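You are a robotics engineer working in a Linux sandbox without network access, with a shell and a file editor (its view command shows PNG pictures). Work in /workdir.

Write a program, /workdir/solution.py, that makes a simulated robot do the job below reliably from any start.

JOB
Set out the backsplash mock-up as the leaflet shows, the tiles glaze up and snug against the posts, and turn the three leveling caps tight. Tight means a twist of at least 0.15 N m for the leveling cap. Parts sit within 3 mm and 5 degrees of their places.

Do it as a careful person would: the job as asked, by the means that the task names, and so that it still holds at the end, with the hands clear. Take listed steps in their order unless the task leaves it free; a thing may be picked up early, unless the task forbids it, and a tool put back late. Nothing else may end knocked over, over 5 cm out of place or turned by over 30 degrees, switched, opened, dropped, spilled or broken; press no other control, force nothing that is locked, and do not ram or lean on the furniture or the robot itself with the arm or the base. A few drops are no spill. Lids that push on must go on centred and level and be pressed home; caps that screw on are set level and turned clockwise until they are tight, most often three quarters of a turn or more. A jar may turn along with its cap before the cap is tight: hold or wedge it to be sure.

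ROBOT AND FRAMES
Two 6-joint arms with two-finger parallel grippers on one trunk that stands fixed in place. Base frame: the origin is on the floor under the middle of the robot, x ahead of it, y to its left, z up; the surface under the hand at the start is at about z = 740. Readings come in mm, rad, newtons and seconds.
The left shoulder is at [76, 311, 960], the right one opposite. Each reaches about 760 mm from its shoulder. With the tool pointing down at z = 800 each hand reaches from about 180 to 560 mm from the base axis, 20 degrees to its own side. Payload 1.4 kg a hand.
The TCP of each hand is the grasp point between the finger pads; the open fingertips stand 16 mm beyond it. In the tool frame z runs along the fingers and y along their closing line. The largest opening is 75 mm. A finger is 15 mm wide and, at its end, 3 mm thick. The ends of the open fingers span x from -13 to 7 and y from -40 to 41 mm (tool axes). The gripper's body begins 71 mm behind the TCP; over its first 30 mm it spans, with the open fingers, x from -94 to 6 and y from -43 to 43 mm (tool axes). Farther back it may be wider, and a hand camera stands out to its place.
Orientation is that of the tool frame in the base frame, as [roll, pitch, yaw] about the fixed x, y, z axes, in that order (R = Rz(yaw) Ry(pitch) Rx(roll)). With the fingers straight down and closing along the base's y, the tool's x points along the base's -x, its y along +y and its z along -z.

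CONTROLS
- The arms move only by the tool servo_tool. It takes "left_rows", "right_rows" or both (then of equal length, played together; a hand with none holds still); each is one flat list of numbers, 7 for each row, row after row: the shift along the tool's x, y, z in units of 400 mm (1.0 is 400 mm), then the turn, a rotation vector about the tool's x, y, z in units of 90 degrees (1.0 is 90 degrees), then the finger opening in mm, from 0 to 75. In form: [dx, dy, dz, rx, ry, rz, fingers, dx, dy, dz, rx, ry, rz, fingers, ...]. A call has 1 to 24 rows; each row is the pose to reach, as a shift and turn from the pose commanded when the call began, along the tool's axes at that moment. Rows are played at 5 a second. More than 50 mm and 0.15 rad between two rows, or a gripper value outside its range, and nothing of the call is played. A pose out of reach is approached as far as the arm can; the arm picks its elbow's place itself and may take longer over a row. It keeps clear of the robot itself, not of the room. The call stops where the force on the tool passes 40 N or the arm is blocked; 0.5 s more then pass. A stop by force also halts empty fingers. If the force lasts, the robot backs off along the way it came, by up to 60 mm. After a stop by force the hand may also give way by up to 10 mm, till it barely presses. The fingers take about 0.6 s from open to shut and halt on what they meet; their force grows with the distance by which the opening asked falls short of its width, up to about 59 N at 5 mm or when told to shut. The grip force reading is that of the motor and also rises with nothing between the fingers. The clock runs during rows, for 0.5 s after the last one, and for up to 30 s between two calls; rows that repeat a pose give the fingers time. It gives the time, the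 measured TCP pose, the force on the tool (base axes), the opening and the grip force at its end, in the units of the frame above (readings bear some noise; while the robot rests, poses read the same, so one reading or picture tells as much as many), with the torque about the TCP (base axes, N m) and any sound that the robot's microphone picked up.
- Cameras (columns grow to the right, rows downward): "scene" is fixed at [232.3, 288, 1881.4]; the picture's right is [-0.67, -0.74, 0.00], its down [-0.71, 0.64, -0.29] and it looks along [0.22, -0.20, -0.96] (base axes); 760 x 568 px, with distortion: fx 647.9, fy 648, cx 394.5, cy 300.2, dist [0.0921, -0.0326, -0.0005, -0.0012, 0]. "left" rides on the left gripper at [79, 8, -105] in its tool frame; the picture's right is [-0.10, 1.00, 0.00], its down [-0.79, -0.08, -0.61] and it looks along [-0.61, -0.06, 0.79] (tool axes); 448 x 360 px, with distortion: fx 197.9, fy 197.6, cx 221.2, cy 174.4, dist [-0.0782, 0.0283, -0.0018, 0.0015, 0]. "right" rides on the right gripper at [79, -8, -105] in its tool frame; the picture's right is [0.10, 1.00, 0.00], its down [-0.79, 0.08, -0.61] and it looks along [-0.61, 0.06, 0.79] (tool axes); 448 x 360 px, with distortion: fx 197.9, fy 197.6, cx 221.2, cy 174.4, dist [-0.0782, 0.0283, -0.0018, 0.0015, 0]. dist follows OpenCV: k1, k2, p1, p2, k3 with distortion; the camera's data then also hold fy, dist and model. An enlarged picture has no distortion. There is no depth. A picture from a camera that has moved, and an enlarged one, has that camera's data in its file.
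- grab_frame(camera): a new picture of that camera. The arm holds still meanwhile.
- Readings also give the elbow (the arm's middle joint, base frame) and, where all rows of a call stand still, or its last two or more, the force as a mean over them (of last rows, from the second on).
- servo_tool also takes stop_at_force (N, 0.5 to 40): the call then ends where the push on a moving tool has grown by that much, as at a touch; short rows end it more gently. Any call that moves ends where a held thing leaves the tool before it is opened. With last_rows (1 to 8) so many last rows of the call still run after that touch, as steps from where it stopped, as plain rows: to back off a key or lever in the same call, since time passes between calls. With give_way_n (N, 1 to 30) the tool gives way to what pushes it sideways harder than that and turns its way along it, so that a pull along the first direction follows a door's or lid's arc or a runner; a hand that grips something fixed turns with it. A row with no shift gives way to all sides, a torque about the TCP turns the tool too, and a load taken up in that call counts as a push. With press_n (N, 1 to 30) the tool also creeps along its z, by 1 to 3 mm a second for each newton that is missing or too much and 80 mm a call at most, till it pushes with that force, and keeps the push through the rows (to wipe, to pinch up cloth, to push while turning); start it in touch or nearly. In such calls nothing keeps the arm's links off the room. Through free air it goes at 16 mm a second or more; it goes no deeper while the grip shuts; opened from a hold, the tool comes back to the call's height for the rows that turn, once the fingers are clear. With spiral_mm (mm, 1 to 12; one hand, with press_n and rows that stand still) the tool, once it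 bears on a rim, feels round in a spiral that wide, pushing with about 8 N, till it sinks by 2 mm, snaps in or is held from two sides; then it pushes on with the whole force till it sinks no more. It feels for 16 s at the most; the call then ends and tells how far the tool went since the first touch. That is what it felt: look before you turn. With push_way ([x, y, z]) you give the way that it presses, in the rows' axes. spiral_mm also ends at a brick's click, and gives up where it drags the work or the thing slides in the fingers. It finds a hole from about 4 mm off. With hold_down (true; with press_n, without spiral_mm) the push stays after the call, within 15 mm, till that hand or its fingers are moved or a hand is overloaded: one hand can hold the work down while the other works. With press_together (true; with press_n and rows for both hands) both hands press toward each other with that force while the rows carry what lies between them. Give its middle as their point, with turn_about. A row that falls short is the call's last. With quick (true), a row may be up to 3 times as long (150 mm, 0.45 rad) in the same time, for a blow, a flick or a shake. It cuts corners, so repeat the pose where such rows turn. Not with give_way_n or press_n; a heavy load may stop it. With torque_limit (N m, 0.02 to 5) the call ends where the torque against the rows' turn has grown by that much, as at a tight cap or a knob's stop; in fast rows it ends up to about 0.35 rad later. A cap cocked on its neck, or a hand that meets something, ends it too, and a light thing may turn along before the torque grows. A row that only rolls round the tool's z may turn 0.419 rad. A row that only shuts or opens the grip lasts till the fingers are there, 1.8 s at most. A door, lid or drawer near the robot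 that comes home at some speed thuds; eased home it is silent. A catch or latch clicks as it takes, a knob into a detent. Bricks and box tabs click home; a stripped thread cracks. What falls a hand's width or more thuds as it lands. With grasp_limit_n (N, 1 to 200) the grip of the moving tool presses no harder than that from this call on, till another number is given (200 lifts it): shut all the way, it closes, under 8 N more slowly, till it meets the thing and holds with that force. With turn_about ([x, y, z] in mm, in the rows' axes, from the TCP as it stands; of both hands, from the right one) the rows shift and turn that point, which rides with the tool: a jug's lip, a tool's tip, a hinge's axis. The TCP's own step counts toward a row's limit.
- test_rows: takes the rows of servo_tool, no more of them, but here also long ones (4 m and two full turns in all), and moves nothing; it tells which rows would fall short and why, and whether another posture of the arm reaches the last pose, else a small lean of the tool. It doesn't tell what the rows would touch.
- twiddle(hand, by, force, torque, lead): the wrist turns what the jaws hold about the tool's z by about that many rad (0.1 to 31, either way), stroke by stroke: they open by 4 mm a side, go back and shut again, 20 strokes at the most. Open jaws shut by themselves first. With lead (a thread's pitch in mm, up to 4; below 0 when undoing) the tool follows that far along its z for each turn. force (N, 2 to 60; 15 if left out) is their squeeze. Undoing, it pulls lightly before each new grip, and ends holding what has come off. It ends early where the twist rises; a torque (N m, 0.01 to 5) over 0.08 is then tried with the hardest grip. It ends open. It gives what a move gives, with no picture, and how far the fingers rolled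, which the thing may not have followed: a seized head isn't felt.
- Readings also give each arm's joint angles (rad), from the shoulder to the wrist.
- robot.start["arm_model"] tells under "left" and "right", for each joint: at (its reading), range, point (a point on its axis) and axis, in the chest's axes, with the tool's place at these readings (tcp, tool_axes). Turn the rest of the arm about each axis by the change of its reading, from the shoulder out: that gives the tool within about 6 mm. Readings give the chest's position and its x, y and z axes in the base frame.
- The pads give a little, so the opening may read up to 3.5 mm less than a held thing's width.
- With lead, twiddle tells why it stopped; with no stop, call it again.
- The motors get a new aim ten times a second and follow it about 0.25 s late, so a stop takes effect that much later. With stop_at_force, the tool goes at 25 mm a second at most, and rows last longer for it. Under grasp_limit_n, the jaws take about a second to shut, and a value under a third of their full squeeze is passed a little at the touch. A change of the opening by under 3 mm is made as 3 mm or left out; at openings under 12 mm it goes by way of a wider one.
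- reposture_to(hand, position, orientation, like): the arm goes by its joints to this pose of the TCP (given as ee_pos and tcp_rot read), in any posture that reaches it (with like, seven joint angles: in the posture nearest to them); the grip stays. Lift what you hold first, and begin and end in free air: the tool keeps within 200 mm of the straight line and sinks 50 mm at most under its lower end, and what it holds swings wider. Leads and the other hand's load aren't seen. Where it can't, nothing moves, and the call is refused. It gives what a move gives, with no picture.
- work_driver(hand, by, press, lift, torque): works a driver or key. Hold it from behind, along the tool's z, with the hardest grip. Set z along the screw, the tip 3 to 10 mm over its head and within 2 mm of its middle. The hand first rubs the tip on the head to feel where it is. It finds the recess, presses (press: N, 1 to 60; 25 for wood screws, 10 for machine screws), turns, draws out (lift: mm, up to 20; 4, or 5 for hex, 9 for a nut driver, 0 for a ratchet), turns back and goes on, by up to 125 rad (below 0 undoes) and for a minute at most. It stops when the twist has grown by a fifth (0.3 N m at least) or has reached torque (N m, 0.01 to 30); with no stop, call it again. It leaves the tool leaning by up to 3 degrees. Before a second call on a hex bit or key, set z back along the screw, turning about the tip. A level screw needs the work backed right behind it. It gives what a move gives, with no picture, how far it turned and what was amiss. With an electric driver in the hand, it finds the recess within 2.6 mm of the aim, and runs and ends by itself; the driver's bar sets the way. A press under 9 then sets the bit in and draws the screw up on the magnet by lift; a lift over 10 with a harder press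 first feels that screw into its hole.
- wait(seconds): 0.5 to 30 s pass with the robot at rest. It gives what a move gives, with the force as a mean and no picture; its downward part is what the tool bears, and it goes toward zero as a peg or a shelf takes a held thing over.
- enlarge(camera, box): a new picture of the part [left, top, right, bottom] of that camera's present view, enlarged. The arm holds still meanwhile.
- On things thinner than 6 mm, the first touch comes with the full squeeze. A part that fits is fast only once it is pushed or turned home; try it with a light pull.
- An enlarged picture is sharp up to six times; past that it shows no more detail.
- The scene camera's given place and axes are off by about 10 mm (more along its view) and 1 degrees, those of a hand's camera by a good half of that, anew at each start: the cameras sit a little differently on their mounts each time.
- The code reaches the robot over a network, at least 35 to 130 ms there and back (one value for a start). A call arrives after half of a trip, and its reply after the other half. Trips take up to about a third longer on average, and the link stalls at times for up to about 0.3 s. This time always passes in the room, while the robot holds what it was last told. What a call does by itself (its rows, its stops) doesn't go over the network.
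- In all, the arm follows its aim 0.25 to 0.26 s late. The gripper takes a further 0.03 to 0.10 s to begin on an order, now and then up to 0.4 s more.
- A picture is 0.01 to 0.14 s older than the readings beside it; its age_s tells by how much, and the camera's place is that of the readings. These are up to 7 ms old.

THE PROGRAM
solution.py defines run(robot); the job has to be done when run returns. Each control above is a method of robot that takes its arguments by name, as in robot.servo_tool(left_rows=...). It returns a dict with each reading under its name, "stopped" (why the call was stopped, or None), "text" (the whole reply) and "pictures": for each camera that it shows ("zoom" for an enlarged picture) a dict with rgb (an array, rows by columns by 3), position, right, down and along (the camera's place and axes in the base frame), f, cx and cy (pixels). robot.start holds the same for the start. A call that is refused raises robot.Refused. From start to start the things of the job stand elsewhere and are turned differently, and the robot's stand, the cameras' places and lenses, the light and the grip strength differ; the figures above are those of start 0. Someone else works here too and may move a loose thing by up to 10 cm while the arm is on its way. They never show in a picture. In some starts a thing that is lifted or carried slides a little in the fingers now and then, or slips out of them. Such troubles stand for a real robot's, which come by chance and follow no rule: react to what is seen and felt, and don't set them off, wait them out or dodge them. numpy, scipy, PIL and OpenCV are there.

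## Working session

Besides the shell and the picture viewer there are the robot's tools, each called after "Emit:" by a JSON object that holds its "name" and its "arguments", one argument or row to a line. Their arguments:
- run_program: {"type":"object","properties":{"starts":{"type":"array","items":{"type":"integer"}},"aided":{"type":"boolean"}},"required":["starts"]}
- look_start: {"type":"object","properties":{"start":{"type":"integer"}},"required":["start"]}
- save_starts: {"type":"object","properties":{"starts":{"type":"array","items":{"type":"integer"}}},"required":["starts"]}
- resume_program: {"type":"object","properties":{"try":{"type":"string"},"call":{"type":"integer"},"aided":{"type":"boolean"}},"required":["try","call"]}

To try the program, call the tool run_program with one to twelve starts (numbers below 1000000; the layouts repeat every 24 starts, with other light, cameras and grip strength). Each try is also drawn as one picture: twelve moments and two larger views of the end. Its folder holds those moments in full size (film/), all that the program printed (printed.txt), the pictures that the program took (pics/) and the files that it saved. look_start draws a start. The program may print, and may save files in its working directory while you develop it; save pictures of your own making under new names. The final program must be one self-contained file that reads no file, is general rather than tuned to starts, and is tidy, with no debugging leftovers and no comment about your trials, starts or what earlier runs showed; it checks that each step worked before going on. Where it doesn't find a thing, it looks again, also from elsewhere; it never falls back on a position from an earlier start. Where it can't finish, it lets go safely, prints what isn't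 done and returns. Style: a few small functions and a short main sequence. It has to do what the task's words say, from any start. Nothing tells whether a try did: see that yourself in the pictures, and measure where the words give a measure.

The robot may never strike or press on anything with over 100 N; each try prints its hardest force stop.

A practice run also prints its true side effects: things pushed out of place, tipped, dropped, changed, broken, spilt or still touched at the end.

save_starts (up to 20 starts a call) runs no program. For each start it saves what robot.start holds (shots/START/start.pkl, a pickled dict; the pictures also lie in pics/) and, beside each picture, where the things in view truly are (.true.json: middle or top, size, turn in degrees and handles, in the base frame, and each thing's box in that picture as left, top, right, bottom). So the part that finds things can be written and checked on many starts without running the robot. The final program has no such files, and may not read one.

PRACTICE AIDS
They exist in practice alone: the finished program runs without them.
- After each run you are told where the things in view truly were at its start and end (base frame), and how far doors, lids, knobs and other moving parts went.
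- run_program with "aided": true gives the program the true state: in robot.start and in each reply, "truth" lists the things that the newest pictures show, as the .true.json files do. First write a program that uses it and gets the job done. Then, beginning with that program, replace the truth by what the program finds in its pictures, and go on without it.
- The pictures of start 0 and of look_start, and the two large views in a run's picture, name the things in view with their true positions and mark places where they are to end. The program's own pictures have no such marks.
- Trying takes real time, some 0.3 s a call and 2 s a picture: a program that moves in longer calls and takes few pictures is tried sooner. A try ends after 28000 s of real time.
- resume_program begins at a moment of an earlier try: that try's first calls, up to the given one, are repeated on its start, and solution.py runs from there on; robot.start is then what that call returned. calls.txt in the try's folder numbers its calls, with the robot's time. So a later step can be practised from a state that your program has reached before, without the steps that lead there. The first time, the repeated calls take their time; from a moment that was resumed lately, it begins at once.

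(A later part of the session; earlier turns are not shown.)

```bash
cd /workdir/dev; cat src/42_map.py src/40_vision.py; sed -n 1,140p src/20_shapes.py
```

```text
# ---------------------------------------------------------------- a map of the table

CELL = 2.0
MAP = np.stack(np.meshgrid(np.arange(150, 850, CELL), np.arange(-780, 780, CELL), 11, indexing='ij'), -1)[:, :, 0]
TABLE_COLOUR = np.array([0.24, 0.21, 4.38])


def colours(view):
    """Redness, yellowness and brightness against the brown of the table, and where the hand leaves them in view."""
    red, green, blue = np.log(view.rgb + 8).transpose(2, 0, 1)
    image = np.dstack([red - green, green - blue, green])
    brown = np.all(np.abs(image - TABLE_COLOUR) < (0.1, 0.11, 0.55), 2)
    image -= np.median(image[brown], 0) if brown.mean() > 0.05 else TABLE_COLOUR
    rows, columns = grid(np.arange(1.5, PICTURE[1], 4), np.arange(1.5, PICTURE[0], 4))
    rays = np.column_stack([(np.column_stack([columns, rows]) - view.centre) / view.f, np.ones(len(rows))])
    free = cv2.resize(np.uint8(view.shows(400 * rays, margin=6)).reshape(PICTURE[::-1] // 4), red.shape[::-1])
    return np.dstack([image * free[..., None], free]).astype(np.float32)


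def mosaic(views, floor):
    """The colours of what lies on a level, from above, blended so that near and steep views count most."""
    total = np.zeros(MAP.shape[:2] + (4,))
    for view in views:
        camera = view.pose
        points = carry(inv(camera), MAP + floor * UP)
        steepness = (camera[2, 3] - floor) / norm(points, axis=2)
        weight = steepness ** 8 * (points[..., 2] > 30) * (steepness > 0.4)
        total += weight[..., None] * cv2.remap(colours(view), view.pixels(points).astype(np.float32), None, cv2.INTER_LINEAR)
    return (total[..., :3] / np.where(total[..., 3:] > 0, total[..., 3:], np.nan)).transpose(2, 0, 1)


def patches(mask, finest):
    """The outlines, in the table's frame, of the patches of a mask that are at least so many cells wide."""
    mask = cv2.morphologyEx(np.uint8(mask), cv2.MORPH_OPEN, np.ones((finest, finest)))
    contours = cv2.findContours(mask, cv2.RETR_EXTERNAL, cv2.CHAIN_APPROX_NONE)[0]
    return [np.float32(MAP[contour[:, 0, 1], contour[:, 0, 0], :2]) for contour in contours]


def prism(outline, low, high):
    corners = cv2.approxPolyDP(cv2.convexHull(outline), 5, True)[:, 0]
    return Solid([(x, y, z) for x, y in corners for z in (low, high)])


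def spot_things(views, floor, known=()):
    """The things on a level whose colour and size show in the views, apart from the known ones."""
    red, yellow, bright = mosaic(views, floor)
    pale = (red + yellow < -0.22) & (red > -0.3)
    found = []
    for kind, mask, lengths, widths in (
            ('board', pale & (bright > 0.2), (310, 430), (125, 210)),
            ('teal tile', (red < -0.3) & (yellow < -0.1), (82, 125), (38, 72)),
            ('cream tile', pale & (bright > 0.66), (84, 116), (38, 64)),
            ('half tile', pale & (bright > 0.66), (39, 62), (37, 60)),
            ('trim', (red + yellow < -0.25) & (bright > 0.66), (310, 375), (6, 28)),
            ('spacer', (yellow - red > 0.3) & (yellow > 0.1) & (bright > 0.2), (14, 55), (11, 40)),
            ('cap', (red > 0.12) & (red + yellow > 0.25), (28, 85), (24, 55)),
            ('block', (yellow - red > 0.08) & (red > -0.16) & (yellow < 0.22) & (bright > 0.35), (60, 120), (28, 70))):
        mask = cv2.morphologyEx(np.uint8(mask), cv2.MORPH_CLOSE, np.ones((5, 5) if kind == 'block' else (1, 1)))
        for tile in known:
            if 'tile' in tile.kind and tile.slot and kind not in ('spacer', 'cap'):
                cells = (carry(tile.pose, tile.corners) - MAP[0, 0])[:, 1::-1] / CELL
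                cv2.fillConvexPoly(mask, cv2.convexHull(np.int32(cells.round())), 0)
        for patch in patches(mask, 21 if kind == 'board' else 3):
            middle, size, angle = cv2.minAreaRect(patch)
            pose = shift(*middle, BOARD_TOP if kind == 'board' else floor) @ turn(Z, (angle + 90 * (size[1] > size[0])) * DEG)
            sized = lengths[0] < max(size) + CELL < lengths[1] and widths[0] < min(size) + CELL < widths[1]
            if (sized and cv2.contourArea(patch) > 0.55 * size[0] * size[1]
                    and all(norm(thing.place[:2] - middle) > 24 for thing in known if thing.kind == kind)
                    and all(thing.solids[0].depth(pose[:3, 3] + 9 * UP) < 0 for thing in known if thing.kind == 'leaflet')):
                found.append(Thing(kind, pose))
    return found


def spot_fallen_trim(views, board):
    """The trim, if it lies on the tiles: the long white bar there that stands out best from both its sides."""
    red, yellow, bright = mosaic(views, BOARD_TOP + TILE_THICK)
    white = np.float32((red + yellow < -0.25) & (red > -0.3) & (bright > 0.66))
    steps = np.arange(-360, 361, CELL)
    points, (contrast, found) = np.transpose(grid(steps, steps, [0])), (0.5, [])
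    for angle in np.arange(0, 180, 1.5) * DEG:
        spots = carry(turn(Z, angle), points).reshape(len(steps), -1, 3)
        cells = (carry(board, spots) - MAP[0, 0])[..., 1::-1] / CELL
        bar = cv2.blur(cv2.remap(white, np.float32(cells), None, cv2.INTER_LINEAR), (3, int(340 / CELL)))
        ridge = (bar - np.maximum(np.roll(bar, 8, 1), np.roll(bar, -8, 1))) * np.all(np.abs(spots) < (215, 110, 1), -1)
        if ridge.max() > contrast:
            contrast = ridge.max()
            found = [Thing('trim', board @ shift(*spots.reshape(-1, 3)[ridge.argmax()]) @ turn(Z, angle) @ shift(z=TILE_THICK))]
    return found


def read_map(views):
    """The table top, and the things on it."""
    red, yellow, bright = mosaic(views, TABLE)
    brown = (np.abs(red) < 0.11) & (np.abs(yellow) < 0.16) & (bright < 0.4)
    top = prism(max(patches(brown, 15), key=cv2.contourArea), 0, 2000)
    leaflets = [Thing('leaflet', np.eye(4), [prism(patch, TABLE, TABLE + 300)])
                for patch in patches((red + yellow < -0.2) | (red + yellow > 0.25), 11)
                if patch[:, 0].max() > 800 and patch[:, 0].min() > 600 and np.ptp(patch[:, 1]) > 150]
    return top, leaflets + [thing for thing in spot_things(views, TABLE, leaflets) if top.depth(thing.place) > 10]

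# ---------------------------------------------------------------- pictures and edge fitting

PICTURE = np.array([448, 360])


class View:
    """A picture from a hand camera, enlarged round a point if one is given."""

    def __init__(self, arm, point=None, zoom=1.0):
        self.arm, self.q, self.sense, self.width = arm, arm.q, arm.sense, arm.width
        half = PICTURE / zoom / 2
        middle = half
        if point is not None:
            x, y, z = carry(inv(self.pose), [point])[0]
            camera = arm.robot.start['pictures'][arm.side]
            middle = np.array([camera['cx'], camera['cy']]) + camera['f'] * np.array([x, y]) / max(z, 1)
        middle = np.clip(middle, half, PICTURE - half)
        crop = np.append(middle - half, middle + half).round().astype(int).tolist()
        picture = arm.robot.enlarge(camera=arm.side, box=crop)['pictures']['zoom']
        self.rgb = picture['rgb'].astype(np.float32)
        self.f, self.centre = picture['f'], np.array([picture['cx'], picture['cy']])

    @property
    def tool(self):
        return self.arm.true_pose(self.q, self.sense)

    @property
    def pose(self):
        return self.tool @ self.arm.camera

    def pixels(self, points):
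        """Where points given in the camera's frame show."""
        return self.centre + self.f * points[..., :2] / np.maximum(points[..., 2:], 1)

    def shows(self, points, others=(), margin=2.0, hidden_by=1.0):
        """Which points given in the camera's frame are in the picture with nothing in front."""
        pixels = self.pixels(points)
        seen = np.all((pixels > 3) & (pixels < PICTURE - 4), 1) & (points[:, 2] > 20)
        starts = points * (1 - 4 / norm(points, axis=1, keepdims=True))
        screens = [(self.arm.camera, finger_solids(self.width) + HAND_BODY, margin)]
        screens += [(inv(thing.pose) @ self.pose, thing.solids, hidden_by) for thing in others]
        for camera, solids, grown in screens:
            for solid in solids:
                seen[seen] = ~solid.hides(carry(camera, starts[seen]), camera[:3, 3], grown)
        return seen


def sample_lines(ends, spacing):
    """Points along lines, the direction at each, and the number of its line."""
    way = ends[:, 1] - ends[:, 0]
    counts = np.ceil(norm(way, axis=1) / spacing).astype(int)
    line = np.repeat(np.arange(len(ends)), counts)
    share = np.concatenate([(np.arange(count) + 0.5) / count for count in counts])
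    return ends[line, 0] + share[:, None] * way[line], way[line] / norm(way[line], axis=1, keepdims=True), line


def outline(solids, eye, spacing):
    """Points on the silhouette of solids, with directions that have the inside on their left."""
    found = []
    for solid in solids:
        facing = ((eye - solid.edges[:, :1]) * solid.edges[:, 2:]).sum(2) > 0
        rim = solid.edges[facing[:, 0] != facing[:, 1]]
        points, ways, _ = sample_lines(rim[:, :2], spacing)
        ways *= np.sign((np.cross(ways, points - eye) * (solid.corners.mean(0) - points)).sum(1))[:, None]
        free = np.ones(len(points), bool)
        for other in solids:
            if other is not solid:
                free &= ~other.hides(2 * points - eye, eye, 0.2)
        found.append(np.hstack([points, ways])[free])
    return np.hsplit(np.vstack(found), 2)


def trace_edges(view, image, points, ways, radius, thin):
    """Looks across each expected edge, or thin dark line, for the real one."""
    pixels = view.pixels(points)
    along = view.pixels(points + 0.2 * ways) - pixels
    along /= norm(along, axis=1, keepdims=True) + 1e-9
    inward = np.column_stack([along[:, 1], -along[:, 0]])
    step = max(0.25, radius / 16)
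    offsets = np.arange(-radius - 12 * step, radius + 12.5 * step, step)
    profile = 0
    for aside in (-1.5, 0, 1.5):
        spots = ((pixels + aside * along)[:, None] + offsets[:, None] * inward[:, None]).astype(np.float32)
        profile = profile + cv2.remap(image, spots, None, cv2.INTER_CUBIC, borderMode=cv2.BORDER_REPLICATE) / 3
    response = np.where(thin[:, None], 40 * gaussian_filter1d(profile, 3.5, order=2), 10 * gaussian_filter1d(profile, 3.5, order=1))
    peak = (response * np.exp(-0.5 * (offsets / radius) ** 2))[:, 12:-12].argmax(1) + 12
    rows = np.arange(len(peak))
    for _ in range(3):
        peak += np.sign(response[rows, peak + 1] - response[rows, peak - 1]).astype(int) * (
            np.maximum(response[rows, peak + 1], response[rows, peak - 1]) > response[rows, peak])
    before, strength, after = (response[rows, peak + k] for k in (-1, 0, 1))
    bend = np.minimum(before - 2 * strength + after, -1e-9)
    found = offsets[peak] + step * np.clip((before - after) / (2 * bend), -1, 1)
    return pixels + found[:, None] * inward, inward, strength


def pixel_rates(view, points, normals, pivot):
    """How fast points move along image normals when they shift and turn with `pivot`."""
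    pull = np.column_stack([normals, -(normals * points[:, :2]).sum(1) / points[:, 2]]) * view.f / points[:, 2:]
    return np.hstack([pull @ pivot[:3, :3], np.cross(points - pivot[:3, 3], pull) @ pivot[:3, :3]])


FOCUS = shift(z=130)


def sight_edges(view, kind, seen, offset, others, radius, scale):
    """Points on the outline of a shape that sits at `offset` in the frame `seen`, and where the picture has them."""
    power, tint, solids = LOOKS[kind]
    if kind == 'trim' and (view.pose @ seen)[Z, Y] > 0.7:
        solids = [TRIM_SIDE]
    if 'tile' in kind and (view.pose @ seen @ offset)[Z, Z] < 0.92:
        solids = SHAPES[kind]
    points, ways = outline(solids, inv(seen @ offset)[:3, 3], max(0.7, 3.5 / scale))
    thin = np.zeros(len(points), bool)
    if kind == 'board' and radius < 7 * scale:
        marks = sample_lines(PRINTED_LINES, 3.5 / scale)
        points, ways = np.vstack([points, marks[0]]), np.vstack([ways, marks[1]])
        thin = np.append(thin, np.ones(len(marks[0]), bool))
    points, ways = carry(offset, points), ways @ offset[:3, :3].T
    keep = view.shows(carry(seen, points), others, 2.0 + 0.3 * radius / scale, 3.0 if kind == 'board' else 0.3)
    if keep.sum() < 12:
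        return None
    points, ways, thin = points[keep], ways[keep], thin[keep]
    image = (((view.rgb + 10) / 120) ** power - 1) @ np.float32(tint) / power
    goals, normals, strength = trace_edges(view, image, carry(seen, points), ways @ seen[:3, :3].T, radius, thin)
    trust = np.clip(strength / np.where(thin, 0.04, 0.12), 0, 1) ** 2 * np.where(thin | (kind != 'board'), 1, 0.3)
    return points, ways, thin, goals, normals, strength, trust


class Fit:
    """The pose in which a shape's outline matches a picture best.

    `spread` tells how far the guess may be off, as shifts and turns in the frame `pivot`.
    `landmarks` are things that are fixed to the shape, and `middle` is the point of it that is looked at.
    """

    def __init__(self, view, kind, guess, spread, pivot=None, others=(), search=6.0, landmarks=(), middle=(0, 0, 0)):
        self.view = view
        camera = view.pose
        pivot = inv(camera) @ (flat(guess, guess[2, 3]) if pivot is None else pivot)
        lever = inv(pivot) @ inv(camera) @ guess
        step, self.seen, self.score = np.zeros(6), pivot @ lever, 0.0
        scale = view.f / max(abs(1.2 * inv(self.seen)[Z, 3] if kind == 'board' else carry(self.seen, [middle])[0, Z]), 60)
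        finest = max(1.5, 0.7 * scale)
        for radius in [r for r in search * scale * 0.6 ** np.arange(8) if r > finest] + [finest, finest]:
            sights = [sight_edges(view, part.kind, self.seen, inv(guess) @ part.pose, others, radius, scale)
                      for part in [Thing(kind, guess), *landmarks]]
            if not sights[0]:
                return
            points, ways, thin, goals, normals, strength, trust = map(np.concatenate, zip(*filter(None, sights)))
            for k in range(6):
                placed = carry(self.seen, points)
                miss = ((goals - view.pixels(placed)) * normals).sum(1)
                sigma = max(0.3 * finest, 0.5 * radius * 0.75 ** k)
                weight = trust / (1 + (miss / sigma) ** 2 / 2) ** 2 / sigma ** 2 / 4
                rates = pixel_rates(view, placed, normals, pivot @ shift(*step[:3]))
                stiffness = np.diag(1 / np.square(spread))
                step += np.linalg.solve(rates.T * weight @ rates + stiffness, rates.T @ (weight * miss) - stiffness @ step)
                self.seen = pivot @ to_pose(step) @ lever
        rates = pixel_rates(view, placed, normals, FOCUS)
        self.information = rates.T * weight @ rates
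        self.hits = (np.abs(miss) < finest) & (strength > np.where(thin, 0.015, 0.05))
        side = np.round(np.arctan2(ways[:, 1], ways[:, 0]) / (90 * DEG)) % 4 + 4 * thin
        side[len(sights[0][0]):] = -1
        fewest = 9 if kind == 'trim' else 4
        merit = self.hits * (1 - 0.3 * np.abs(miss) / finest)
        self.score = float(np.mean([merit[side == k].mean() for k in range(8) if (side == k).sum() > fewest] or 0))
        self.points = points

    @property
    def pose(self):
        return self.view.pose @ self.seen


def best_fit(view, kind, guesses, *args, enough=0.88, **options):
    """Tries the guesses in turn until one gives a clear match."""
    fits = []
    for guess in guesses:
        fits.append(Fit(view, kind, guess, *args, **options))
        if fits[-1].score > enough:
            break
    return max(fits, key=lambda fit: fit.score)


def around(pose, pitch, rings):
    """Guesses on a level grid round a pose, the nearest first."""
    x, y = grid(*[pitch * np.arange(-rings, rings + 1)] * 2)
    order = np.argsort(np.hypot(x, y))
    return shift(x[order], y[order]) @ pose


def face(x, y, z):
    return box((-x, x), (-y, y), (z - 0.05, z))


# How each thing stands out: a power and a mix of red, green and blue that is high inside, and its outline.
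LOOKS = {
    'board': (2.0, (0, 0.25, 0.5), [face(184.7, 79.7, 0)]),
    'teal tile': (1.5, (-0.7, 0.7, 0.7), [face(49.8, 24.8, 9.9)]),
    'cream tile': (3.0, (0.25, 0.25, 0), [face(49.8, 24.8, 9.9)]),
    'half tile': (3.0, (0.25, 0.25, 0), [face(23.8, 24.8, 9.9)]),
    'trim': (3.0, (0, 0.25, 0.25), [face(173.9, 6.87, 11)]),
    'spacer': (1.0, (0, 1, -1), SHAPES['spacer']),
    'cap': (1.0, (1, -1, 0), SHAPES['cap']),
}
TRIM_SIDE = box((-173.9, 173.9), (6.95, 7), (0.1, 10.9))


# ---------------------------------------------------------------- shapes

class Solid:
    """A convex body with its faces and edges."""

    def __init__(self, corners):
        self.corners = np.array(corners, float)
        hull = ConvexHull(self.corners)
        self.faces = np.unique(hull.equations.round(6), axis=0)
        edges = []
        for i, (triangle, neighbours) in enumerate(zip(hull.simplices, hull.neighbors)):
            for k, j in enumerate(neighbours):
                normals = hull.equations[[i, j], :3]
                if i < j and normals[0] @ normals[1] < 0.9999:
                    edges.append(np.vstack([self.corners[np.delete(triangle, k)], normals]))
        self.edges = np.array(edges)

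    def depth(self, points):
        """How far inside the points lie; negative outside."""
        return -(points @ self.faces[:, :3].T + self.faces[:, 3]).max(-1)

    def hides(self, points, eye, margin):
        """Whether the solid, grown by the margin, is in the way from each point to the eye."""
        start = points @ self.faces[:, :3].T + self.faces[:, 3] - margin
        rate = (eye - points) @ self.faces[:, :3].T + 1e-9
        cross = -start / rate
        return np.where(rate < 0, cross, 0).max(1).clip(0) < np.where(rate > 0, cross, 1).min(1)


def box(x, y, z):
    return Solid(np.transpose(grid(x, y, z)))


def bevelled(x, y, bottom, top, bevel):
    """An upright box, given by half its length and width, with bevelled edges."""
    cores = [(x, y - bevel, top - bevel), (x - bevel, y, top - bevel), (x - bevel, y - bevel, top)]
    return Solid(np.vstack([box((-a, a), (-b, b), (bottom, c)).corners for a, b, c in cores]))


def lathe(rings, x=0.0, y=0.0, sides=16):
    """A round body from (radius, height) pairs."""
    angles = np.arange(sides) * 2 * np.pi / sides
    return Solid([(x + r * np.cos(a), y + r * np.sin(a), z) for r, z in rings for a in angles])


TABLE, BOARD_TOP, TILE_THICK = 740.0, 764.0, 10.0
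POSTS, PINS, PIN_Y = (-104.0, 0.0, 104.0), (-165.0, 165.0), -60.0
POST_HEIGHT, PIN_HEIGHT, BLADE = 34.0, 10.0, 8.3

# The board's origin is the middle of its top; that of a part is the middle of its underside.
SHAPES = {
    'board': [box((-185, 185), (-80, 80), (-24, 0))]
    + [box((x - 11, x + 11), (-1.8, 1.8), (0, 9)) for x in POSTS]
    + [box((x - 1.8, x + 1.8), (1.8, 12), (0, 9)) for x in POSTS]
    + [lathe([(3.8, 12), (3.8, 32), (2.5, POST_HEIGHT)], x, sides=12) for x in POSTS]
    + [lathe([(3, 0), (3, 8.5), (1.8, PIN_HEIGHT)], x, PIN_Y, sides=12) for x in PINS],
    'teal tile': [box((-50, 50), (-25, 25), (0, TILE_THICK))],
    'cream tile': [box((-50, 50), (-25, 25), (0, TILE_THICK))],
    'half tile': [box((-24, 24), (-25, 25), (0, TILE_THICK))],
    'trim': [box((-174, 174), (-7, 7), (0, 11))],
    'spacer': [box((-8.7, 8.7), (-1.3, 1.3), (0, BLADE)), box((-9.8, 9.8), (-9.8, 9.8), (BLADE, 10.5)),
               bevelled(8.5, 5.8, 10.5, 24.6, 1.4)],
    'cap': [lathe([(18.2, 0), (18.2, 2.8), (13.5, 11)], sides=24),
            lathe([(14.2, 11), (13.8, 24), (12.9, 32.5), (11.7, 35)], sides=24)],
    'block': [box((-50, 50), (-23, 23), (0, 20)), box((-12, 12), (-45, 45), (0, 7))],
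}
NARROWEST = {'teal tile': 40, 'cream tile': 40, 'half tile': 38, 'trim': 7, 'spacer': 6, 'cap': 16}
WEIGHTS = {'teal tile': 1.1, 'cream tile': 1.1, 'half tile': 0.53, 'trim': 0.6, 'spacer': 0.0, 'cap': 0.1}
PRINTED_LINES = np.array([[(-172, 0, 0), (172, 0, 0)], [(-172, 52, 0), (172, 52, 0)],
                          [(-154, -46, 0), (-154, 66, 0)], [(154, -46, 0), (154, 66, 0)]], float)

# A finger's cross-sections: tool z, tool x of the back edge, thickness.  Its front edge is at x = 7.
FINGER = np.array([(16, -5, 2.5), (-11, -33, 7.0), (-40, -64, 16.0), (-58, -105, 23.0), (-70, -105, 23.0)])
FRONT, TIP, TAPER = 7.0, 16.0, 1 / 6
FINGER_EDGES = np.array([(x, y, z) for z, back, thick in np.linspace(FINGER[0], FINGER[1], 28)
                         for x in (back, FRONT) for y in (-thick, thick)])
HAND_BODY = [box((-96, 7), (-48, 48), (-92, -66)), box((-95, -15), (-30, 30), (-150, -92))]
CAMERA_BODY = box((70, 103), (-22, 22), (-138, -105))
HAND_CORNERS = np.vstack([solid.corners for solid in HAND_BODY + [CAMERA_BODY]])


def finger_solids(opening):
    return [Solid([(x, side * (opening / 2 + y), z) for z, back, thick in FINGER[i:i + 2]
                   for x in (back, FRONT) for y in (0, thick)])
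            for side in (-1, 1) for i in range(len(FINGER) - 1)]


def hand_points(opening):
    """Points on the outside of the hand, in the tool frame."""
    points = [solid.corners + 4 * np.sign(solid.corners - solid.corners.mean(0)) for solid in HAND_BODY + [CAMERA_BODY]]
    points += [(corners[:, None] + corners[None]).reshape(-1, 3) / 2 for corners in points]
    for z in (16, 12, 7, 1, -6, -14, -24, -34, -46, -58):
        back, thick = (np.interp(-z, -FINGER[:, 0], column) for column in FINGER[:, 1:].T)
        across = np.linspace(back, FRONT, int((FRONT - back) / (6 if z > -20 else 14)) + 2)
        sides = np.outer((-1, 1), opening / 2 + np.array([0, thick])).ravel()
        points.append(np.transpose(grid(across, sides, [z])))
    return np.unique(np.vstack(points), axis=0)


class Thing:
    """A thing on the table, where it was last seen."""

    def __init__(self, kind, pose, solids=None):
        self.kind, self.pose, self.solids = kind, pose, solids or SHAPES[kind]
        self.corners = np.vstack([solid.corners for solid in self.solids])
        self.slot, self.measured = None, False

    @property
    def place(self):
        return self.pose[:3, 3]

    @property
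    def points(self):
        """Its corners, and more points along its length."""
        shares = np.linspace(-1, 1, int(self.corners[:, 0].max() / 10) + 1)[1:-1]
        return np.vstack([self.corners] + [self.corners * (share, 1, 1) for share in shares])


class Relief:
    """The height of the table and of the things on it, millimetre by millimetre."""

    ORIGIN, SIZE = np.array([100, -800]), np.array([800, 1600])

    def __init__(self, things):
        heights = np.full(self.SIZE[::-1], TABLE, np.float32)
        for corners in sorted((carry(thing.pose, solid.corners) for thing in things for solid in thing.solids),
                              key=lambda corners: corners[:, 2].max()):
            hull = cv2.convexHull(np.int32((corners[:, :2] - self.ORIGIN).round()))
            cv2.fillConvexPoly(heights, hull, float(corners[:, 2].max()))
        self.grown = {0: heights}

    def clearance(self, points, margin):
        """How far each set of points lies above all that is within the margin of it, sideways."""
        if margin not in self.grown:
            shape = cv2.MORPH_ELLIPSE if margin < 12 else cv2.MORPH_RECT
            self.grown[margin] = cv2.dilate(self.grown[0], cv2.getStructuringElement(shape, (2 * margin + 1,) * 2))
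        cells = np.clip(points[..., :2] - self.ORIGIN + 0.5, 0, self.SIZE - 1).astype(int)
        return (points[..., 2] - self.grown[margin][cells[..., 1], cells[..., 0]]).min(-1)
```

```bash
cd /workdir/dev; sed -n 1,395p src/70_skills.py; cat dbg.py
```

```text
# ---------------------------------------------------------------- taking and putting down

def approach(bench, plan, opening):
    """Brings the hand over a thing, makes sure that it is still there, and gives the tool pose at it."""
    arm, thing, expected = plan.arm, plan.thing, plan.thing.place
    if not np.isfinite(plan.cost):
        if not bench.on_board(thing):
            bench.things.remove(thing)
        raise Trouble('the %s is out of reach' % thing.kind)
    bench.travel(arm, arm.joints(shift(z=HOVER) @ thing.pose @ plan.grasp), opening)
    if not bench.measure(arm, thing) or norm(thing.place - expected) > 12:
        thing.measured = False
        arm.shunned.append(arm.q)
        raise Trouble('the %s is not where it was' % thing.kind)
    return thing.pose @ plan.grasp


def pick(bench, plan):
    """Takes a thing.  The fingers centre and square it; the readings tell the rest of the grasp."""
    arm, thing = plan.arm, plan.thing
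    tool = approach(bench, plan, opening_for(thing))
    arm.glide(shift(z=16) @ tool)
    arm.settle_at(tool)
    arm.steer(tool, (1.2, 2, 2), flat(tool, 0))
    if (arm.pose - tool)[Z, 3] > 1:
        arm.dip(tool[Z, 3])
    arm.grip(0)
    arm.held, thing.slot = thing, None
    arm.grasp = to_pose(to_step(inv(arm.pose) @ tool) * (1, 0, 1, 0, 1, 0)) @ inv(squared(thing.kind, plan.grasp))
    arm.check_hold()
    if thing.kind == 'half tile' and (arm.width > 48) != (abs(plan.grasp[Y, Y]) > 0.7):
        arm.grasp = arm.grasp @ turn(Z, 90 * DEG)
        let_go(arm)
        raise Trouble('the half tile lies the other way round')
    arm.glide(shift(z=25) @ arm.pose)


def let_go(arm, rise=30):
    thing = arm.held
    thing.pose, arm.held = arm.pose @ arm.grasp, None
    arm.grip(arm.width + 11)
    arm.glide(shift(z=14) @ arm.pose, shift(z=rise) @ arm.pose)


def put_down(bench, arm, spot):
    thing = arm.held
    bench.travel(arm, arm.joints(shift(z=25) @ spot @ inv(arm.grasp)))
    arm.glide(shift(z=-3) @ spot @ inv(arm.grasp), pace=0.15)
    arm.glide(arm.pose)
    let_go(arm)
    thing.pose, thing.measured = flat(thing.pose, TABLE), False


def drag(bench, plan, press=4.5):
    """Presses a fingertip on the thing and slides it to the plan's spot; on a short way the pull rises by steps."""
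    arm, thing = plan.arm, plan.thing
    expected, start = thing.place, approach(bench, plan, GRIPS['trim'].wide * (thing.kind == 'trim'))
    move = (plan.spot[:3, 3] - expected)[:2]
    arm.grip(0)
    arm.settle_at(shift(z=4) @ start)
    arm.steer(start, (1.5, 1.5, 5))
    arm.glide(start, pace=0.1, force=-1.5 * UP)
    arm.glide(start, force=-press * UP)
    for pull in (1 + 0.45 * press) * np.array([0.3, 0.65, 1][2 * (norm(move) > 15):]):
        arm.glide(shift(*move) @ start, pace=0.25, force=np.append(pull * move / norm(move), -press))
        end = arm.pose
        if (end - start)[:2, 3] @ move / norm(move) > norm(move) + 1:
            break
    arm.glide(end)
    arm.glide(shift(z=25) @ end)
    thing.pose, thing.measured = shift(*(end - start)[:2, 3]) @ thing.pose, False


def slide(bench, tile, way):
    """Drags a tile that lies on the board by a shift in the board's frame."""
    plan = plan_stroke(bench, tile, [TILE_THICK * UP], bench.board.pose[:3, :3] @ way)
    drag(bench, plan, press=7)
    tile.pose = plan.spot


def roll_over(bench, trim):
    """Tips the trim over from its narrow side, with a fingertip that draws an upper edge away."""
    across, (_, top, width) = trim.pose[:3, Z] * (1, 1, 0), trim.corners.max(0)
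    plan = min((plan_stroke(bench, trim, [(x, top, edge) for x in range(-120, 121, 60)], way, room=-1)
                for edge, way in ((1, -26 * across), (width - 1, 26 * across))), key=lambda plan: plan.cost)
    rolled = (trim.pose + plan.spot) / 2
    drag(bench, plan)
    trim.pose = rolled


def push_off(bench, tile):
    """Pushes a tile off what it leans on, with a fingertip behind its upper edge."""
    downhill, corners = np.append(tile.pose[:2, Z], 0) / norm(tile.pose[:2, Z]), carry(tile.pose, tile.corners)
    behind = corners[np.argsort(corners @ downhill)[:2]].mean(0) - 8 * downhill + 4 * UP
    lying = flat(shift(*15 * downhill) @ tile.pose, TABLE)
    drag(bench, plan_stroke(bench, tile, carry(inv(tile.pose), [behind]), 28 * downhill, room=1), press=0)
    tile.pose = lying


def fetch(bench, slot):
    """Gets a part for the slot into a hand that can put it there."""
    for _ in bench.attempts(10):
        things = bench.loose(slot.kind)
        plan = min((plan_move(bench, thing, slot) for thing in things), key=lambda plan: plan.cost)
        if np.isfinite(plan.cost):
            pick(bench, plan)
            if plan.spot is None:
                return plan
            put_down(bench, plan.arm, plan.spot)
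        elif 'tile' in slot.kind and plan.thing.pose[Z, Z] < 0.94:
            push_off(bench, plan.thing)
        elif 'tile' in slot.kind and bench.on_board(plan.thing):
            slide(bench, plan.thing, (0, 12 * np.sign((inv(bench.board.pose) @ plan.thing.pose)[Y, 3]), 0))
        elif slot is TRIM and plan.thing.pose[Z, Y] > 0.7:
            roll_over(bench, plan.thing)
        else:
            drag(bench, min((plan_drag(bench, thing) for thing in things), key=lambda plan: plan.cost))
    raise Trouble('no %s could be taken' % slot.kind)


# ---------------------------------------------------------------- work on the board

def hover_over(bench, plan, slot, height):
    """Brings the held part over its slot and measures the board; gives the tool pose for an offset from the seat."""
    arm, relief = plan.arm, Relief(bench.all_but(plan.thing))
    seat = seatings(slot)[0][placing_costs(relief, arm, bench.board, slot, squared(slot.kind, plan.grasp[None])).argmin()]
    bench.hover(arm, shift(z=height) @ slot.way[0] @ seat @ inv(arm.grasp))

    def tool(offset=np.eye(4), z=0.0):
        return bench.board.pose @ shift(z=z) @ offset @ seat @ inv(arm.grasp)

    return arm, tool


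def offset_of(bench, thing):
    """How far a part is from its seat: x and y along the board, z, and its turn in degrees."""
    pose = inv(bench.board.pose) @ thing.pose
    spin, period = (yaw_of(pose) - yaw_of(thing.slot.seat)) / DEG, 180
    return np.append(pose[:3, 3] - thing.slot.seat[:3, 3], (spin + period / 2) % period - period / 2)


def inspect(bench, thing):
    """Measures a part against the board, both in one view across the rows, and gives its offset from its seat."""
    across = 80 * (abs(bench.board.pose[X, X]) > 0.7)
    for rings, (lean, spin) in zip((1, 3, 5), VIEWPOINTS):
        arm = bench.face(thing.place, lean, 0, across + spin, 170)
        if arm and bench.measure_board(arm):
            guess = flat(inv(bench.board.pose) @ thing.pose, thing.slot.seat[2, 3])
            fit = best_fit(bench.close_up(arm, thing), thing.kind, bench.board.pose @ around(guess, 4, rings),
                           [3, 3, 0.2, 0.002, 0.002, 0.04], others=bench.all_but(thing), search=3)
            if fit.score > GOOD:
                thing.pose, thing.measured = fit.pose, True
                return offset_of(bench, thing)
    bench.locate_board()
    thing.slot, thing.measured = None, False
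    raise Trouble('the %s is not to be seen in its place' % thing.kind)


def leave_in(arm, slot):
    arm.glide(arm.pose)
    arm.held.slot = slot
    let_go(arm)


def lay_far_tile(bench, plan, slot):
    """Slides the tile in against the posts."""
    arm, tool = hover_over(bench, plan, slot, 24)
    arm.settle_at(tool(slot.way[0], 4))
    arm.steer(tool(slot.way[0], 3), (1.2, 1.2, 1), bench.board.pose)
    arm.glide(tool(slot.way[0], 0), pace=0.1, relax=False)
    arm.glide(*[tool(offset, -0.5) for offset in slot.way], pace=0.06)
    arm.glide(tool(slot.way[-1], -1), pace=0.1, force=bench.board.pose[:3, :3] @ slot.press - 0.7 * UP)
    leave_in(arm, slot)


def snug_far_tile(bench, tile):
    """Slides the tile up to the posts where it is not there yet; tells whether it lies right.

    One that is far off is better laid anew, as long as the near row leaves room for that.
    """
    hemmed_in = any(map(bench.part_in, NEAR_ROW))
    for attempt in range(6 if hemmed_in else 3):
        x, y, _, spin = inspect(bench, tile)
        if max(abs(x), abs(y), abs(spin)) > 4.5 and not hemmed_in:
            return False
        if max(abs(x) - 0.4, y, abs(spin) - 0.6) < 0.9 + 0.3 * attempt:
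            if tile.slot in BETWEEN_POSTS:
                tile.pose = shift(*-x * bench.board.pose[:3, X]) @ tile.pose
            return True
        slide(bench, tile, np.subtract(tile.slot.press, (x, y, 0)) if hemmed_in else 1.5 * np.array(tile.slot.press))
        tile.pose = bench.board.pose @ tile.slot.seat
    return False


def lay_near_tile(bench, plan, slot):
    """Lays the tile before its place, where the fingers have room."""
    arm, tool = hover_over(bench, plan, slot, 24)
    arm.settle_at(tool(slot.way[0], 2.5))
    bench.measure_board(arm)
    arm.steer(tool(slot.way[0], 2), (0.6, 2, 1), bench.board.pose)
    arm.held.slot = slot
    let_go(arm)


def push(bench, tile, way, beyond):
    """Pushes a tile along one of the board's axes to its seat and so far beyond, by opening the fingers behind it."""
    plan, move = plan_push(bench, tile, way), way * -(offset_of(bench, tile)[:3] @ way)
    if not np.isfinite(plan.cost):
        return slide(bench, tile, move + beyond * way)
    arm, openings = plan.arm, np.arange(0, 76, 5)
    fingers = FINGER_EDGES + np.multiply.outer(openings / 2, np.sign(FINGER_EDGES) * (0, 1, 0))
    bench.hover(arm, shift(z=HOVER) @ plan.grasp, 0)
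    for rise in (0, 2):
        arm.settle_at(shift(z=rise) @ bench.board.pose @ plan.grasp)
        arm.steer(bench.board.pose @ plan.grasp, (1.2, 1.2, 0.5), bench.board.pose)
        bench.measure_board(arm)
        if carry(arm.pose, FINGER_EDGES)[:, Z].min() > bench.board.place[Z] + 0.7:
            break
    for extra in (beyond, 0, 0, 0):
        edges = carry(inv(bench.board.pose @ tile.slot.seat) @ arm.pose, fingers)
        reaches = np.where(edges[..., Z] < TILE_THICK + 0.5, edges @ way, -999).max(1)
        opening = np.interp(extra - tile.corners.max(0) @ np.abs(way), reaches, openings)
        if opening > arm.opening + 2:
            arm.grip(min(max(opening, arm.opening + 3), 75))
    arm.grip(max(arm.opening - 12, 0))
    arm.glide(shift(z=30) @ arm.pose)
    tile.pose = shift(*bench.board.pose[:3, :3] @ move) @ tile.pose


def snug_near_tile(bench, tile):
    """Pushes the tile up to its post and then along it, leaving room for the spacer; tells whether it came to lie right."""
    side = np.sign(tile.slot.seat[X, 3])
    for leeway in np.arange(0.8, 1.7, 0.1):
        x, y, _, spin = inspect(bench, tile) - (JOINT_ROOM * side, 0, 0, 0)
        if max(abs(x), abs(y + 15), abs(spin)) > 17:
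            return False
        if side * x < -leeway - 1:
            slide(bench, tile, (3 * side, 0, 0))
        elif max(-y, abs(spin)) > leeway:
            push(bench, tile, np.array([0, 1, 0]), 2.5)
        elif (side * x if side else abs(x)) > leeway + 0.4 * abs(side):
            push(bench, tile, np.array([-np.sign(x), 0, 0]), -JOINT_ROOM * abs(side))
        else:
            return True
    return False


def lower_into(bench, arm, aim, within, depth):
    """Lines the held part up over the tool pose that `aim` gives, and dips; tells how far it sank past that pose."""
    arm.settle_at(shift(z=3.5) @ aim())
    bench.measure_board(arm)
    rim = aim()
    arm.steer(shift(z=-depth / 4) @ rim, within, bench.board.pose)
    arm.dip(rim[Z, 3] - depth)
    return (rim - arm.pose)[Z, 3]


def find_joint(bench, arm, slot):
    """The x of the tile edges on both sides of a spacer's slot, in the board's frame."""
    view, edges = View(arm, carry(bench.board.pose, [slot.seat[:3, 3]])[0], 1.8), []
    for tile in bench.things:
        if tile.slot in NEAR_ROW and abs((tile.slot.seat - slot.seat)[X, 3]) < 60:
            fit = best_fit(view, tile.kind, tile.pose @ shift((0, 2, -2, 4, -4, 6, -6)), [1.5, 1, 0.2, 0.002, 0.002, 0.015],
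                           others=bench.all_but(tile), search=2)
            tile.pose = fit.pose if fit.score > GOOD else tile.pose
            ends = carry(inv(bench.board.pose) @ tile.pose, [(-50, 0, 0), (50, 0, 0)])[:, X]
            edges.append(ends[np.abs(ends - slot.seat[X, 3]).argmin()])
    return np.sort(edges)


def set_spacer(bench, plan, slot):
    """Lowers the spacer's tapered blade into the joint, all the way if it has to wedge the tiles apart."""
    (arm, tool), rim = hover_over(bench, plan, slot, 22), BLADE
    for aside in (0, 0, 0.7, -0.7, 0, 1.4, -1.4, 0):
        edges = find_joint(bench, arm, slot)
        offset = shift(edges.mean() - slot.seat[X, 3] + aside, np.clip(-0.5 * sum(bench.misses[slot]), -3, 3))
        sunk = lower_into(bench, arm, lambda: tool(offset, rim), (0.35, 1.0, 1.0), 4)
        if sunk > 2.4:
            break
        rim = np.clip(rim - sunk - 1.3, BLADE, BLADE + 2.5)
        arm.glide(tool(offset, 20))
        bench.measure_held(arm)
        bench.measure_board(arm)
    else:
        raise Trouble('%s does not go in' % slot)
    if np.ptp(edges) < 3.7:
        arm.glide(tool(offset), pace=0.08, force=-UP)
    leave_in(arm, slot)


def open_joint(bench, slot):
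    """Slides the outer tile away where the joint has got too narrow for its spacer."""
    side = np.sign(slot.seat[X, 3])
    middle, outer = bench.part_in(NEAR_ROW[0]), bench.part_in(NEAR_ROW[1 if side < 0 else 2])
    for _ in range(3):
        if side * (inspect(bench, middle) - inspect(bench, outer))[X] < 1.2:
            break
        slide(bench, outer, (3 * side, 0, 0))


def close_row(bench):
    """Pushes the near row against the posts, and from its ends against the spacers, the worst fault first."""
    for leeway in np.arange(0.9, 2.1, 0.15):
        faults = []
        for tile in map(bench.part_in, NEAR_ROW):
            (x, y, _, spin), side = inspect(bench, tile), np.sign(tile.slot.seat[X, 3])
            faults += [(side * x, tile, (-side, 0, 0), 0), (max(-y, abs(spin)) - 0.5, tile, (0, 1, 0), 2.5)]
        fault, tile, way, beyond = max(faults, key=lambda fault: fault[0])
        if fault < leeway:
            return
        push(bench, tile, np.array(way), beyond)
    raise Trouble('the near row does not close up')


def snug_spacer(bench, spacer):
    """Makes room for the other spacer or, once both are in, closes up the row; tells whether this one sits right."""
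    other = next(slot for slot in SPACERS if slot is not spacer.slot)
    if bench.part_in(other):
        close_row(bench)
    else:
        open_joint(bench, other)
    (x, y, _, spin), misses = inspect(bench, spacer), bench.misses[spacer.slot]
    if abs(spin) < 4 and np.hypot(x if bench.part_in(other) else 0.8, y) < min(1.8 + 0.15 * len(misses), 2.6):
        return True
    misses.append(y)
    return False


def about(slot, motion):
    """A motion round a slot, as an offset in the board's frame."""
    middle = shift(*slot.seat[:2, 3])
    return middle @ motion @ inv(middle)


def hang_trim(bench, plan, slot):
    """Rests the trim on the pins, swings it gently till it sinks, and lays it against the tiles."""
    arm, tool = hover_over(bench, plan, slot, 25)
    for middle, aside in ((0, -1), (3.5, -1), (-3.5, -1), (0, -2.5), (6, -2), (-6, -2), (0, 0)):
        arm.settle_at(tool(shift(middle, aside), 14))
        bench.measure_board(arm)
        heights = []
        for along in middle + 1.8 * np.array([0, 0, -1, 1, -2, 2, -3, 3]):
            swing = turn(Z, SWING * bool(heights))
            arm.glide(*tool(about(slot, shift(along, aside) @ swing), 6), pace=0.1, force=-1.5 * UP)
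            heights.append((inv(bench.board.pose) @ arm.pose @ arm.grasp)[Z, 3])
            if heights[-1] < max(7.5, np.median(heights) - 1.4):
                arm.glide(*tool(about(slot, shift(along) @ turn(Z, SWING)), 6), pace=0.1, force=1.5 * (bench.board.pose[:3, Y] - UP))
                return leave_in(arm, slot)
        arm.glide(shift(z=14) @ arm.pose, pace=0.1)
        bench.measure_held(arm)
    raise Trouble('the trim does not find its pins')


def hole_miss(bench, trim, pin):
    """How far the trim's hole is from sitting on the pin at that x of the board."""
    end, top = pin * np.sign(trim.pose[:3, X] @ bench.board.pose[:3, X]), trim.corners[:, Z].max()
    view = bench.measure_end(trim, end)
    if not view:
        trim.slot, trim.measured = None, False
        raise Trouble('the trim is not to be seen in its place')
    hole, eye = carry(inv(bench.board.pose), [carry(trim.pose, [(end, 0, top)])[0], view.pose[:3, 3]])
    if hole[Z] < top + 3:
        hole += (eye - hole) * (top - hole[Z]) / (eye - hole)[Z]
    return hole - (pin, PIN_Y, top)


def snug_trim(bench, trim):
    """Nudges the trim towards the tiles while only one of its holes is on a pin; tells whether both are."""
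    for leeway in (2.8, 3.4, 4):
        misses = np.array([hole_miss(bench, trim, pin) for pin in PINS])
        seated = (norm(misses[:, :2], axis=1) < leeway) & (misses[:, Z] < 1)
        if seated.all():
            return True
        if seated.any():
            trim.pose = bench.board.pose @ shift(y=misses[:, Y].mean()) @ TRIM.seat
            push(bench, trim, np.array([0, 1, 0]), 3)
            trim.pose = bench.board.pose @ TRIM.seat
    return False


def start_cap(bench, plan, slot):
    """Lowers the cap over its post and starts it on the thread."""
    arm, tool = hover_over(bench, plan, slot, 36)
    for x, y in ((0, 0), (0, 0), (1.8, 0), (-1.8, 0), (0, 1.8), (0, -1.8)):
        if lower_into(bench, arm, lambda: tool(shift(x, y), POST_HEIGHT - TILE_THICK), (0.6, 0.6, 10), 7) > 4.5:
            arm.glide(tool(z=THREAD - 1), pace=0.1, force=-UP)
            arm.glide(tool(about(slot, FIRST_TURN), THREAD - 1.5), force=-UP)
            return leave_in(arm, slot)
        arm.glide(tool(z=36))
        bench.measure_held(arm)
    raise Trouble('%s does not go over its post' % slot)


import pickle,copy,traceback,base64,zlib
np.set_printoptions(precision=1,suppress=True,linewidth=190)
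LOG=[];CK={};LIMIT=[3900]
class Proxy:
    def __init__(s,r,n=0): s.r=r;s.start=dict(r.start,pictures={'left':dict(f=198,cx=222,cy=177),'right':dict(f=198,cx=222,cy=177),**r.start.get('pictures',{})});s.Refused=r.Refused;s.n=n;s.t=0;s.truth=r.start.get('truth')
    def __getattr__(s,k):
        def f(**a):
            if s.t>LIMIT[0]:raise SystemError('time limit')
            rep=getattr(s.r,k)(**a);s.n+=1;s.t=rep.get('time',s.t);s.truth=rep.get('truth',s.truth)
            if k!='enlarge':LOG.append(('call',s.n,k,{x:y for x,y in a.items() if 'rows' not in x},{x:y for x,y in rep.items() if x not in('pictures','truth')}))
            elif 'truth' in rep:LOG.append(('truth',s.n,rep['truth']))
            return rep
        return f
P=[None]
_vi=View.__init__
def _view(s,arm,*a,**k):
    _vi(s,arm,*a,**k);s.n=P[0].n;LOG.append(('view',s.n,dict(side=arm.side,q=s.q,sense=s.sense,width=s.width,f=s.f,centre=s.centre,errors=arm.errors)))
View.__init__=_view
_fi=Fit.__init__
def _fit(s,view,kind,guess,*a,**k):
    _fi(s,view,kind,guess,*a,**k)
    if kind!='board' or s.score>.5:LOG.append(('fit',view.n,kind,s.score,s.seen,guess,s.pose,np.float32(view.pixels(carry(s.seen,s.points))) if s.score else None,getattr(s,'hits',None)))
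Fit.__init__=_fit
_pl=Arm.play
def _play(s,aims,*a,**k):
    r=_pl(s,aims,*a,**k);LOG.append(('aim',P[0].n,s.side,s.aim,s.q,s.sense));return r
Arm.play=_play
def note(*a):
    t=' '.join(f'{x:.2f}' if isinstance(x,float) else str(x) for x in a);LOG.append(('note',P[0].n,f'[{P[0].n} t{P[0].t:.0f}] {t}'))
def st(p): return to_step(p)*[1,1,1,1/DEG,1/DEG,1/DEG]
def checkpoint(b,name):
    CK[name]=(P[0].n,dict(arms=[{k:(b.things.index(v) if k=='held' and v else v) for k,v in vars(a).items() if k not in('robot','reply')} for a in b.arms],top=b.top.corners,
      things=[(t.kind,t.pose,t.solids[0].corners if t.kind=='leaflet' else None,ALL.index(t.slot) if t.slot else None,t.measured) for t in b.things]));CK[name]=pickle.loads(pickle.dumps(CK[name]));note('checkpoint',name)
ALL=FAR_ROW+NEAR_ROW+SPACERS+[TRIM]+CAPS
def restore(robot,ck):
    n,d=ck;P[0].n=n;b=Bench(robot);b.top=Solid(d['top'])
    for k,p,c,s,m in d['things']:
        t=Thing(k,p,None if c is None else [Solid(c)]);t.slot=None if s is None else ALL[s];t.measured=m;b.things.append(t)
    b.board=b.things[0];b.done=[t.slot for t in b.things if t.slot]
    for a,x in zip(b.arms,d['arms']):
        vars(a).update(x)
        if a.held is not None:a.held=b.things[a.held]
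    return b
def harness(robot,f):
    P[0]=Proxy(robot)
    try: f(P[0])
    except Exception: note(traceback.format_exc());print(traceback.format_exc()[-120:])
    try: final(robot)
    except Exception: note(traceback.format_exc())
    pickle.dump((LOG,CK),open('log.pkl','wb'));print('calls',P[0].n,'t',P[0].t)
def resumed(robot):
    def d(ck): return sum(np.abs(Arm(robot,a['side']).q-a['q']).sum() for a in ck[1]['arms'])
    ck=min(CKS.values(),key=d);b=restore(robot,ck);note('resumed',d(ck));return b
def traced(name,show):
    f=globals()[name]
    def g(*a,**k):
        r=f(*a,**k);note(name,*show(r,*a));return r
    globals()[name]=g
def true_of(b,t):
    T=P[0].truth or [];N={'teal tile':'teal sub','cream tile':'cream sub','half tile':'half','spacer':'spacer','trim':'trim','cap':'cap'}[t.kind]
    B=[x for x in T if 'board' in x['name']];C=[x for x in T if N in x['name']]
    if not B or not C:return None
    B=shift(*B[0]['centre'][:2],764)@turn(Z,B[0]['yaw']*DEG);me=inv(b.board.pose)@t.pose
    x=min(C,key=lambda x:norm((inv(B)@shift(*x['centre']))[:2,3]-me[:2,3]));p=inv(B)@shift(*x['centre'])@turn(Z,x['yaw']*DEG)
    return np.array([*(p-me)[:2,3],x['foot_top_z'][0]-764-me[2,3],((yaw_of(p)-yaw_of(me))/DEG+90*(t.kind=='spacer')+90)%180-90,x['tilt']])
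traced('pick',lambda r,b,p:(p.thing.kind,p.arm.side[0],'c',float(p.cost),'lean',round(np.degrees(np.arccos(-p.grasp[2,2]))),'stage' if p.spot is not None else '','w',p.arm.width,('exp %d'%(48+2*(abs(p.grasp[1,1])>.7)) if p.thing.kind=='half tile' else ''),st(p.arm.grasp@squared(p.thing.kind,p.grasp))))
traced("drag",lambda r,b,p,*k:(p.thing.kind,p.arm.side[0],'to',p.spot[:2,3],'got',p.thing.place[:2]))
traced('inspect',lambda r,b,t:(t.slot.kind,t.slot.seat[:2,3].round(),r,'true-me',true_of(b,t)))
_ex=Bench.examine
def _examine(b,t):
    was=t.pose;r=_ex(b,t);d=st(inv(was)@t.pose)
    if not r or norm(d[:2])>6 or (abs(d[5])>3 and 'tile' in t.kind and abs(abs(d[5])-90)>4):note('examine',t.kind,r,t.place[:2],'vs exp',d[[0,1,5]])
    return r
Bench.examine=_examine
_la=Bench.look_again
def _look(b):
    n=len(b.things);_la(b);note('look_again',[(t.kind,t.place[:2].round()) for t in b.things[n:]])
Bench.look_again=_look

import builtins
def print(*a):
    if a and str(a[0]).startswith('Trying'):note('TROUBLE',*a[1:])
    else:builtins.print(*a)
traced('push',lambda r,b,t,w,a:(w[:2],[(x.side[0],round(x.opening+12)) for x in b.arms if not x.is_parked]))
traced('plan_righting',lambda r,b,t:(t.kind,float(r.cost),'tilt',round(np.degrees(np.arccos(t.pose[2,2]))),'to',None if r.spot is None else round(np.degrees(np.arccos(r.spot[2,2])))))
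traced('find_joint',lambda r,*a:(r,))
traced('lower_into',lambda r,b,a,*k:(float(r),(inv(b.board.pose)@a.pose@a.grasp)[:3,3],st(inv(b.board.pose)@a.pose@a.grasp@inv(a.grasp)@inv(k[0]())@b.board.pose)[3:]))
_me=Bench.measure_end
def _ends(b,t,e=None):
    was=t.pose;r=_me(b,t,e)
    if not e:note('end',bool(r),st(inv(was)@t.pose),'true-me',true_of(b,t))
    return r
Bench.measure_end=_ends
traced('hole_miss',lambda r,b,t,p:(p,r,'tilt',(true_of(b,t) if P[0].truth else [None])[-1]))
_mh=Bench.measure_held
def _held(b,a):
    g=a.grasp;r=_mh(b,a);d=st(inv(g)@a.grasp)
    sc=[round(l[3],2) for l in LOG[-2:] if l[0]=='fit']
    if a.grasp is g or abs(d).max()>1.5:note('held',sc,d)
Bench.measure_held=_held

def final(robot):
    T=robot.grab_frame(camera='scene').get('truth')
    if not T:return
    B=[x for x in T if 'board' in x['name']][0];B=shift(*B['centre'][:2],764)@turn(Z,B['yaw']*DEG);out=[]
    N={'teal tile':'teal sub','cream tile':'cream sub','half tile':'half','spacer':'spacer','trim':'trim','cap':'cap'}
    for s in SLOTS:
        C=[x for x in T if N[s.kind] in x['name']]
        if not C:out.append(s.kind[:2]+' ?');continue
        x=min(C,key=lambda x:norm((inv(B)@shift(*x['centre']))[:2,3]-s.seat[:2,3]));p=inv(B)@shift(*x['centre'])@turn(Z,x['yaw']*DEG)
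        d=(p-s.seat)[:2,3]
        out.append(s.kind[:2]+(' --' if norm(d)>20 else ' %.1f,%.1f,z%d'%(*d,x['foot_top_z'][0]-764)+('' if s.kind=='cap' else ',%d'%round((yaw_of(p)/DEG+90)%180-90))+(' t%d'%x['tilt'] if x['tilt'] else '')))
    LOG.append(('final',P[0].n,' | '.join(out)))
```

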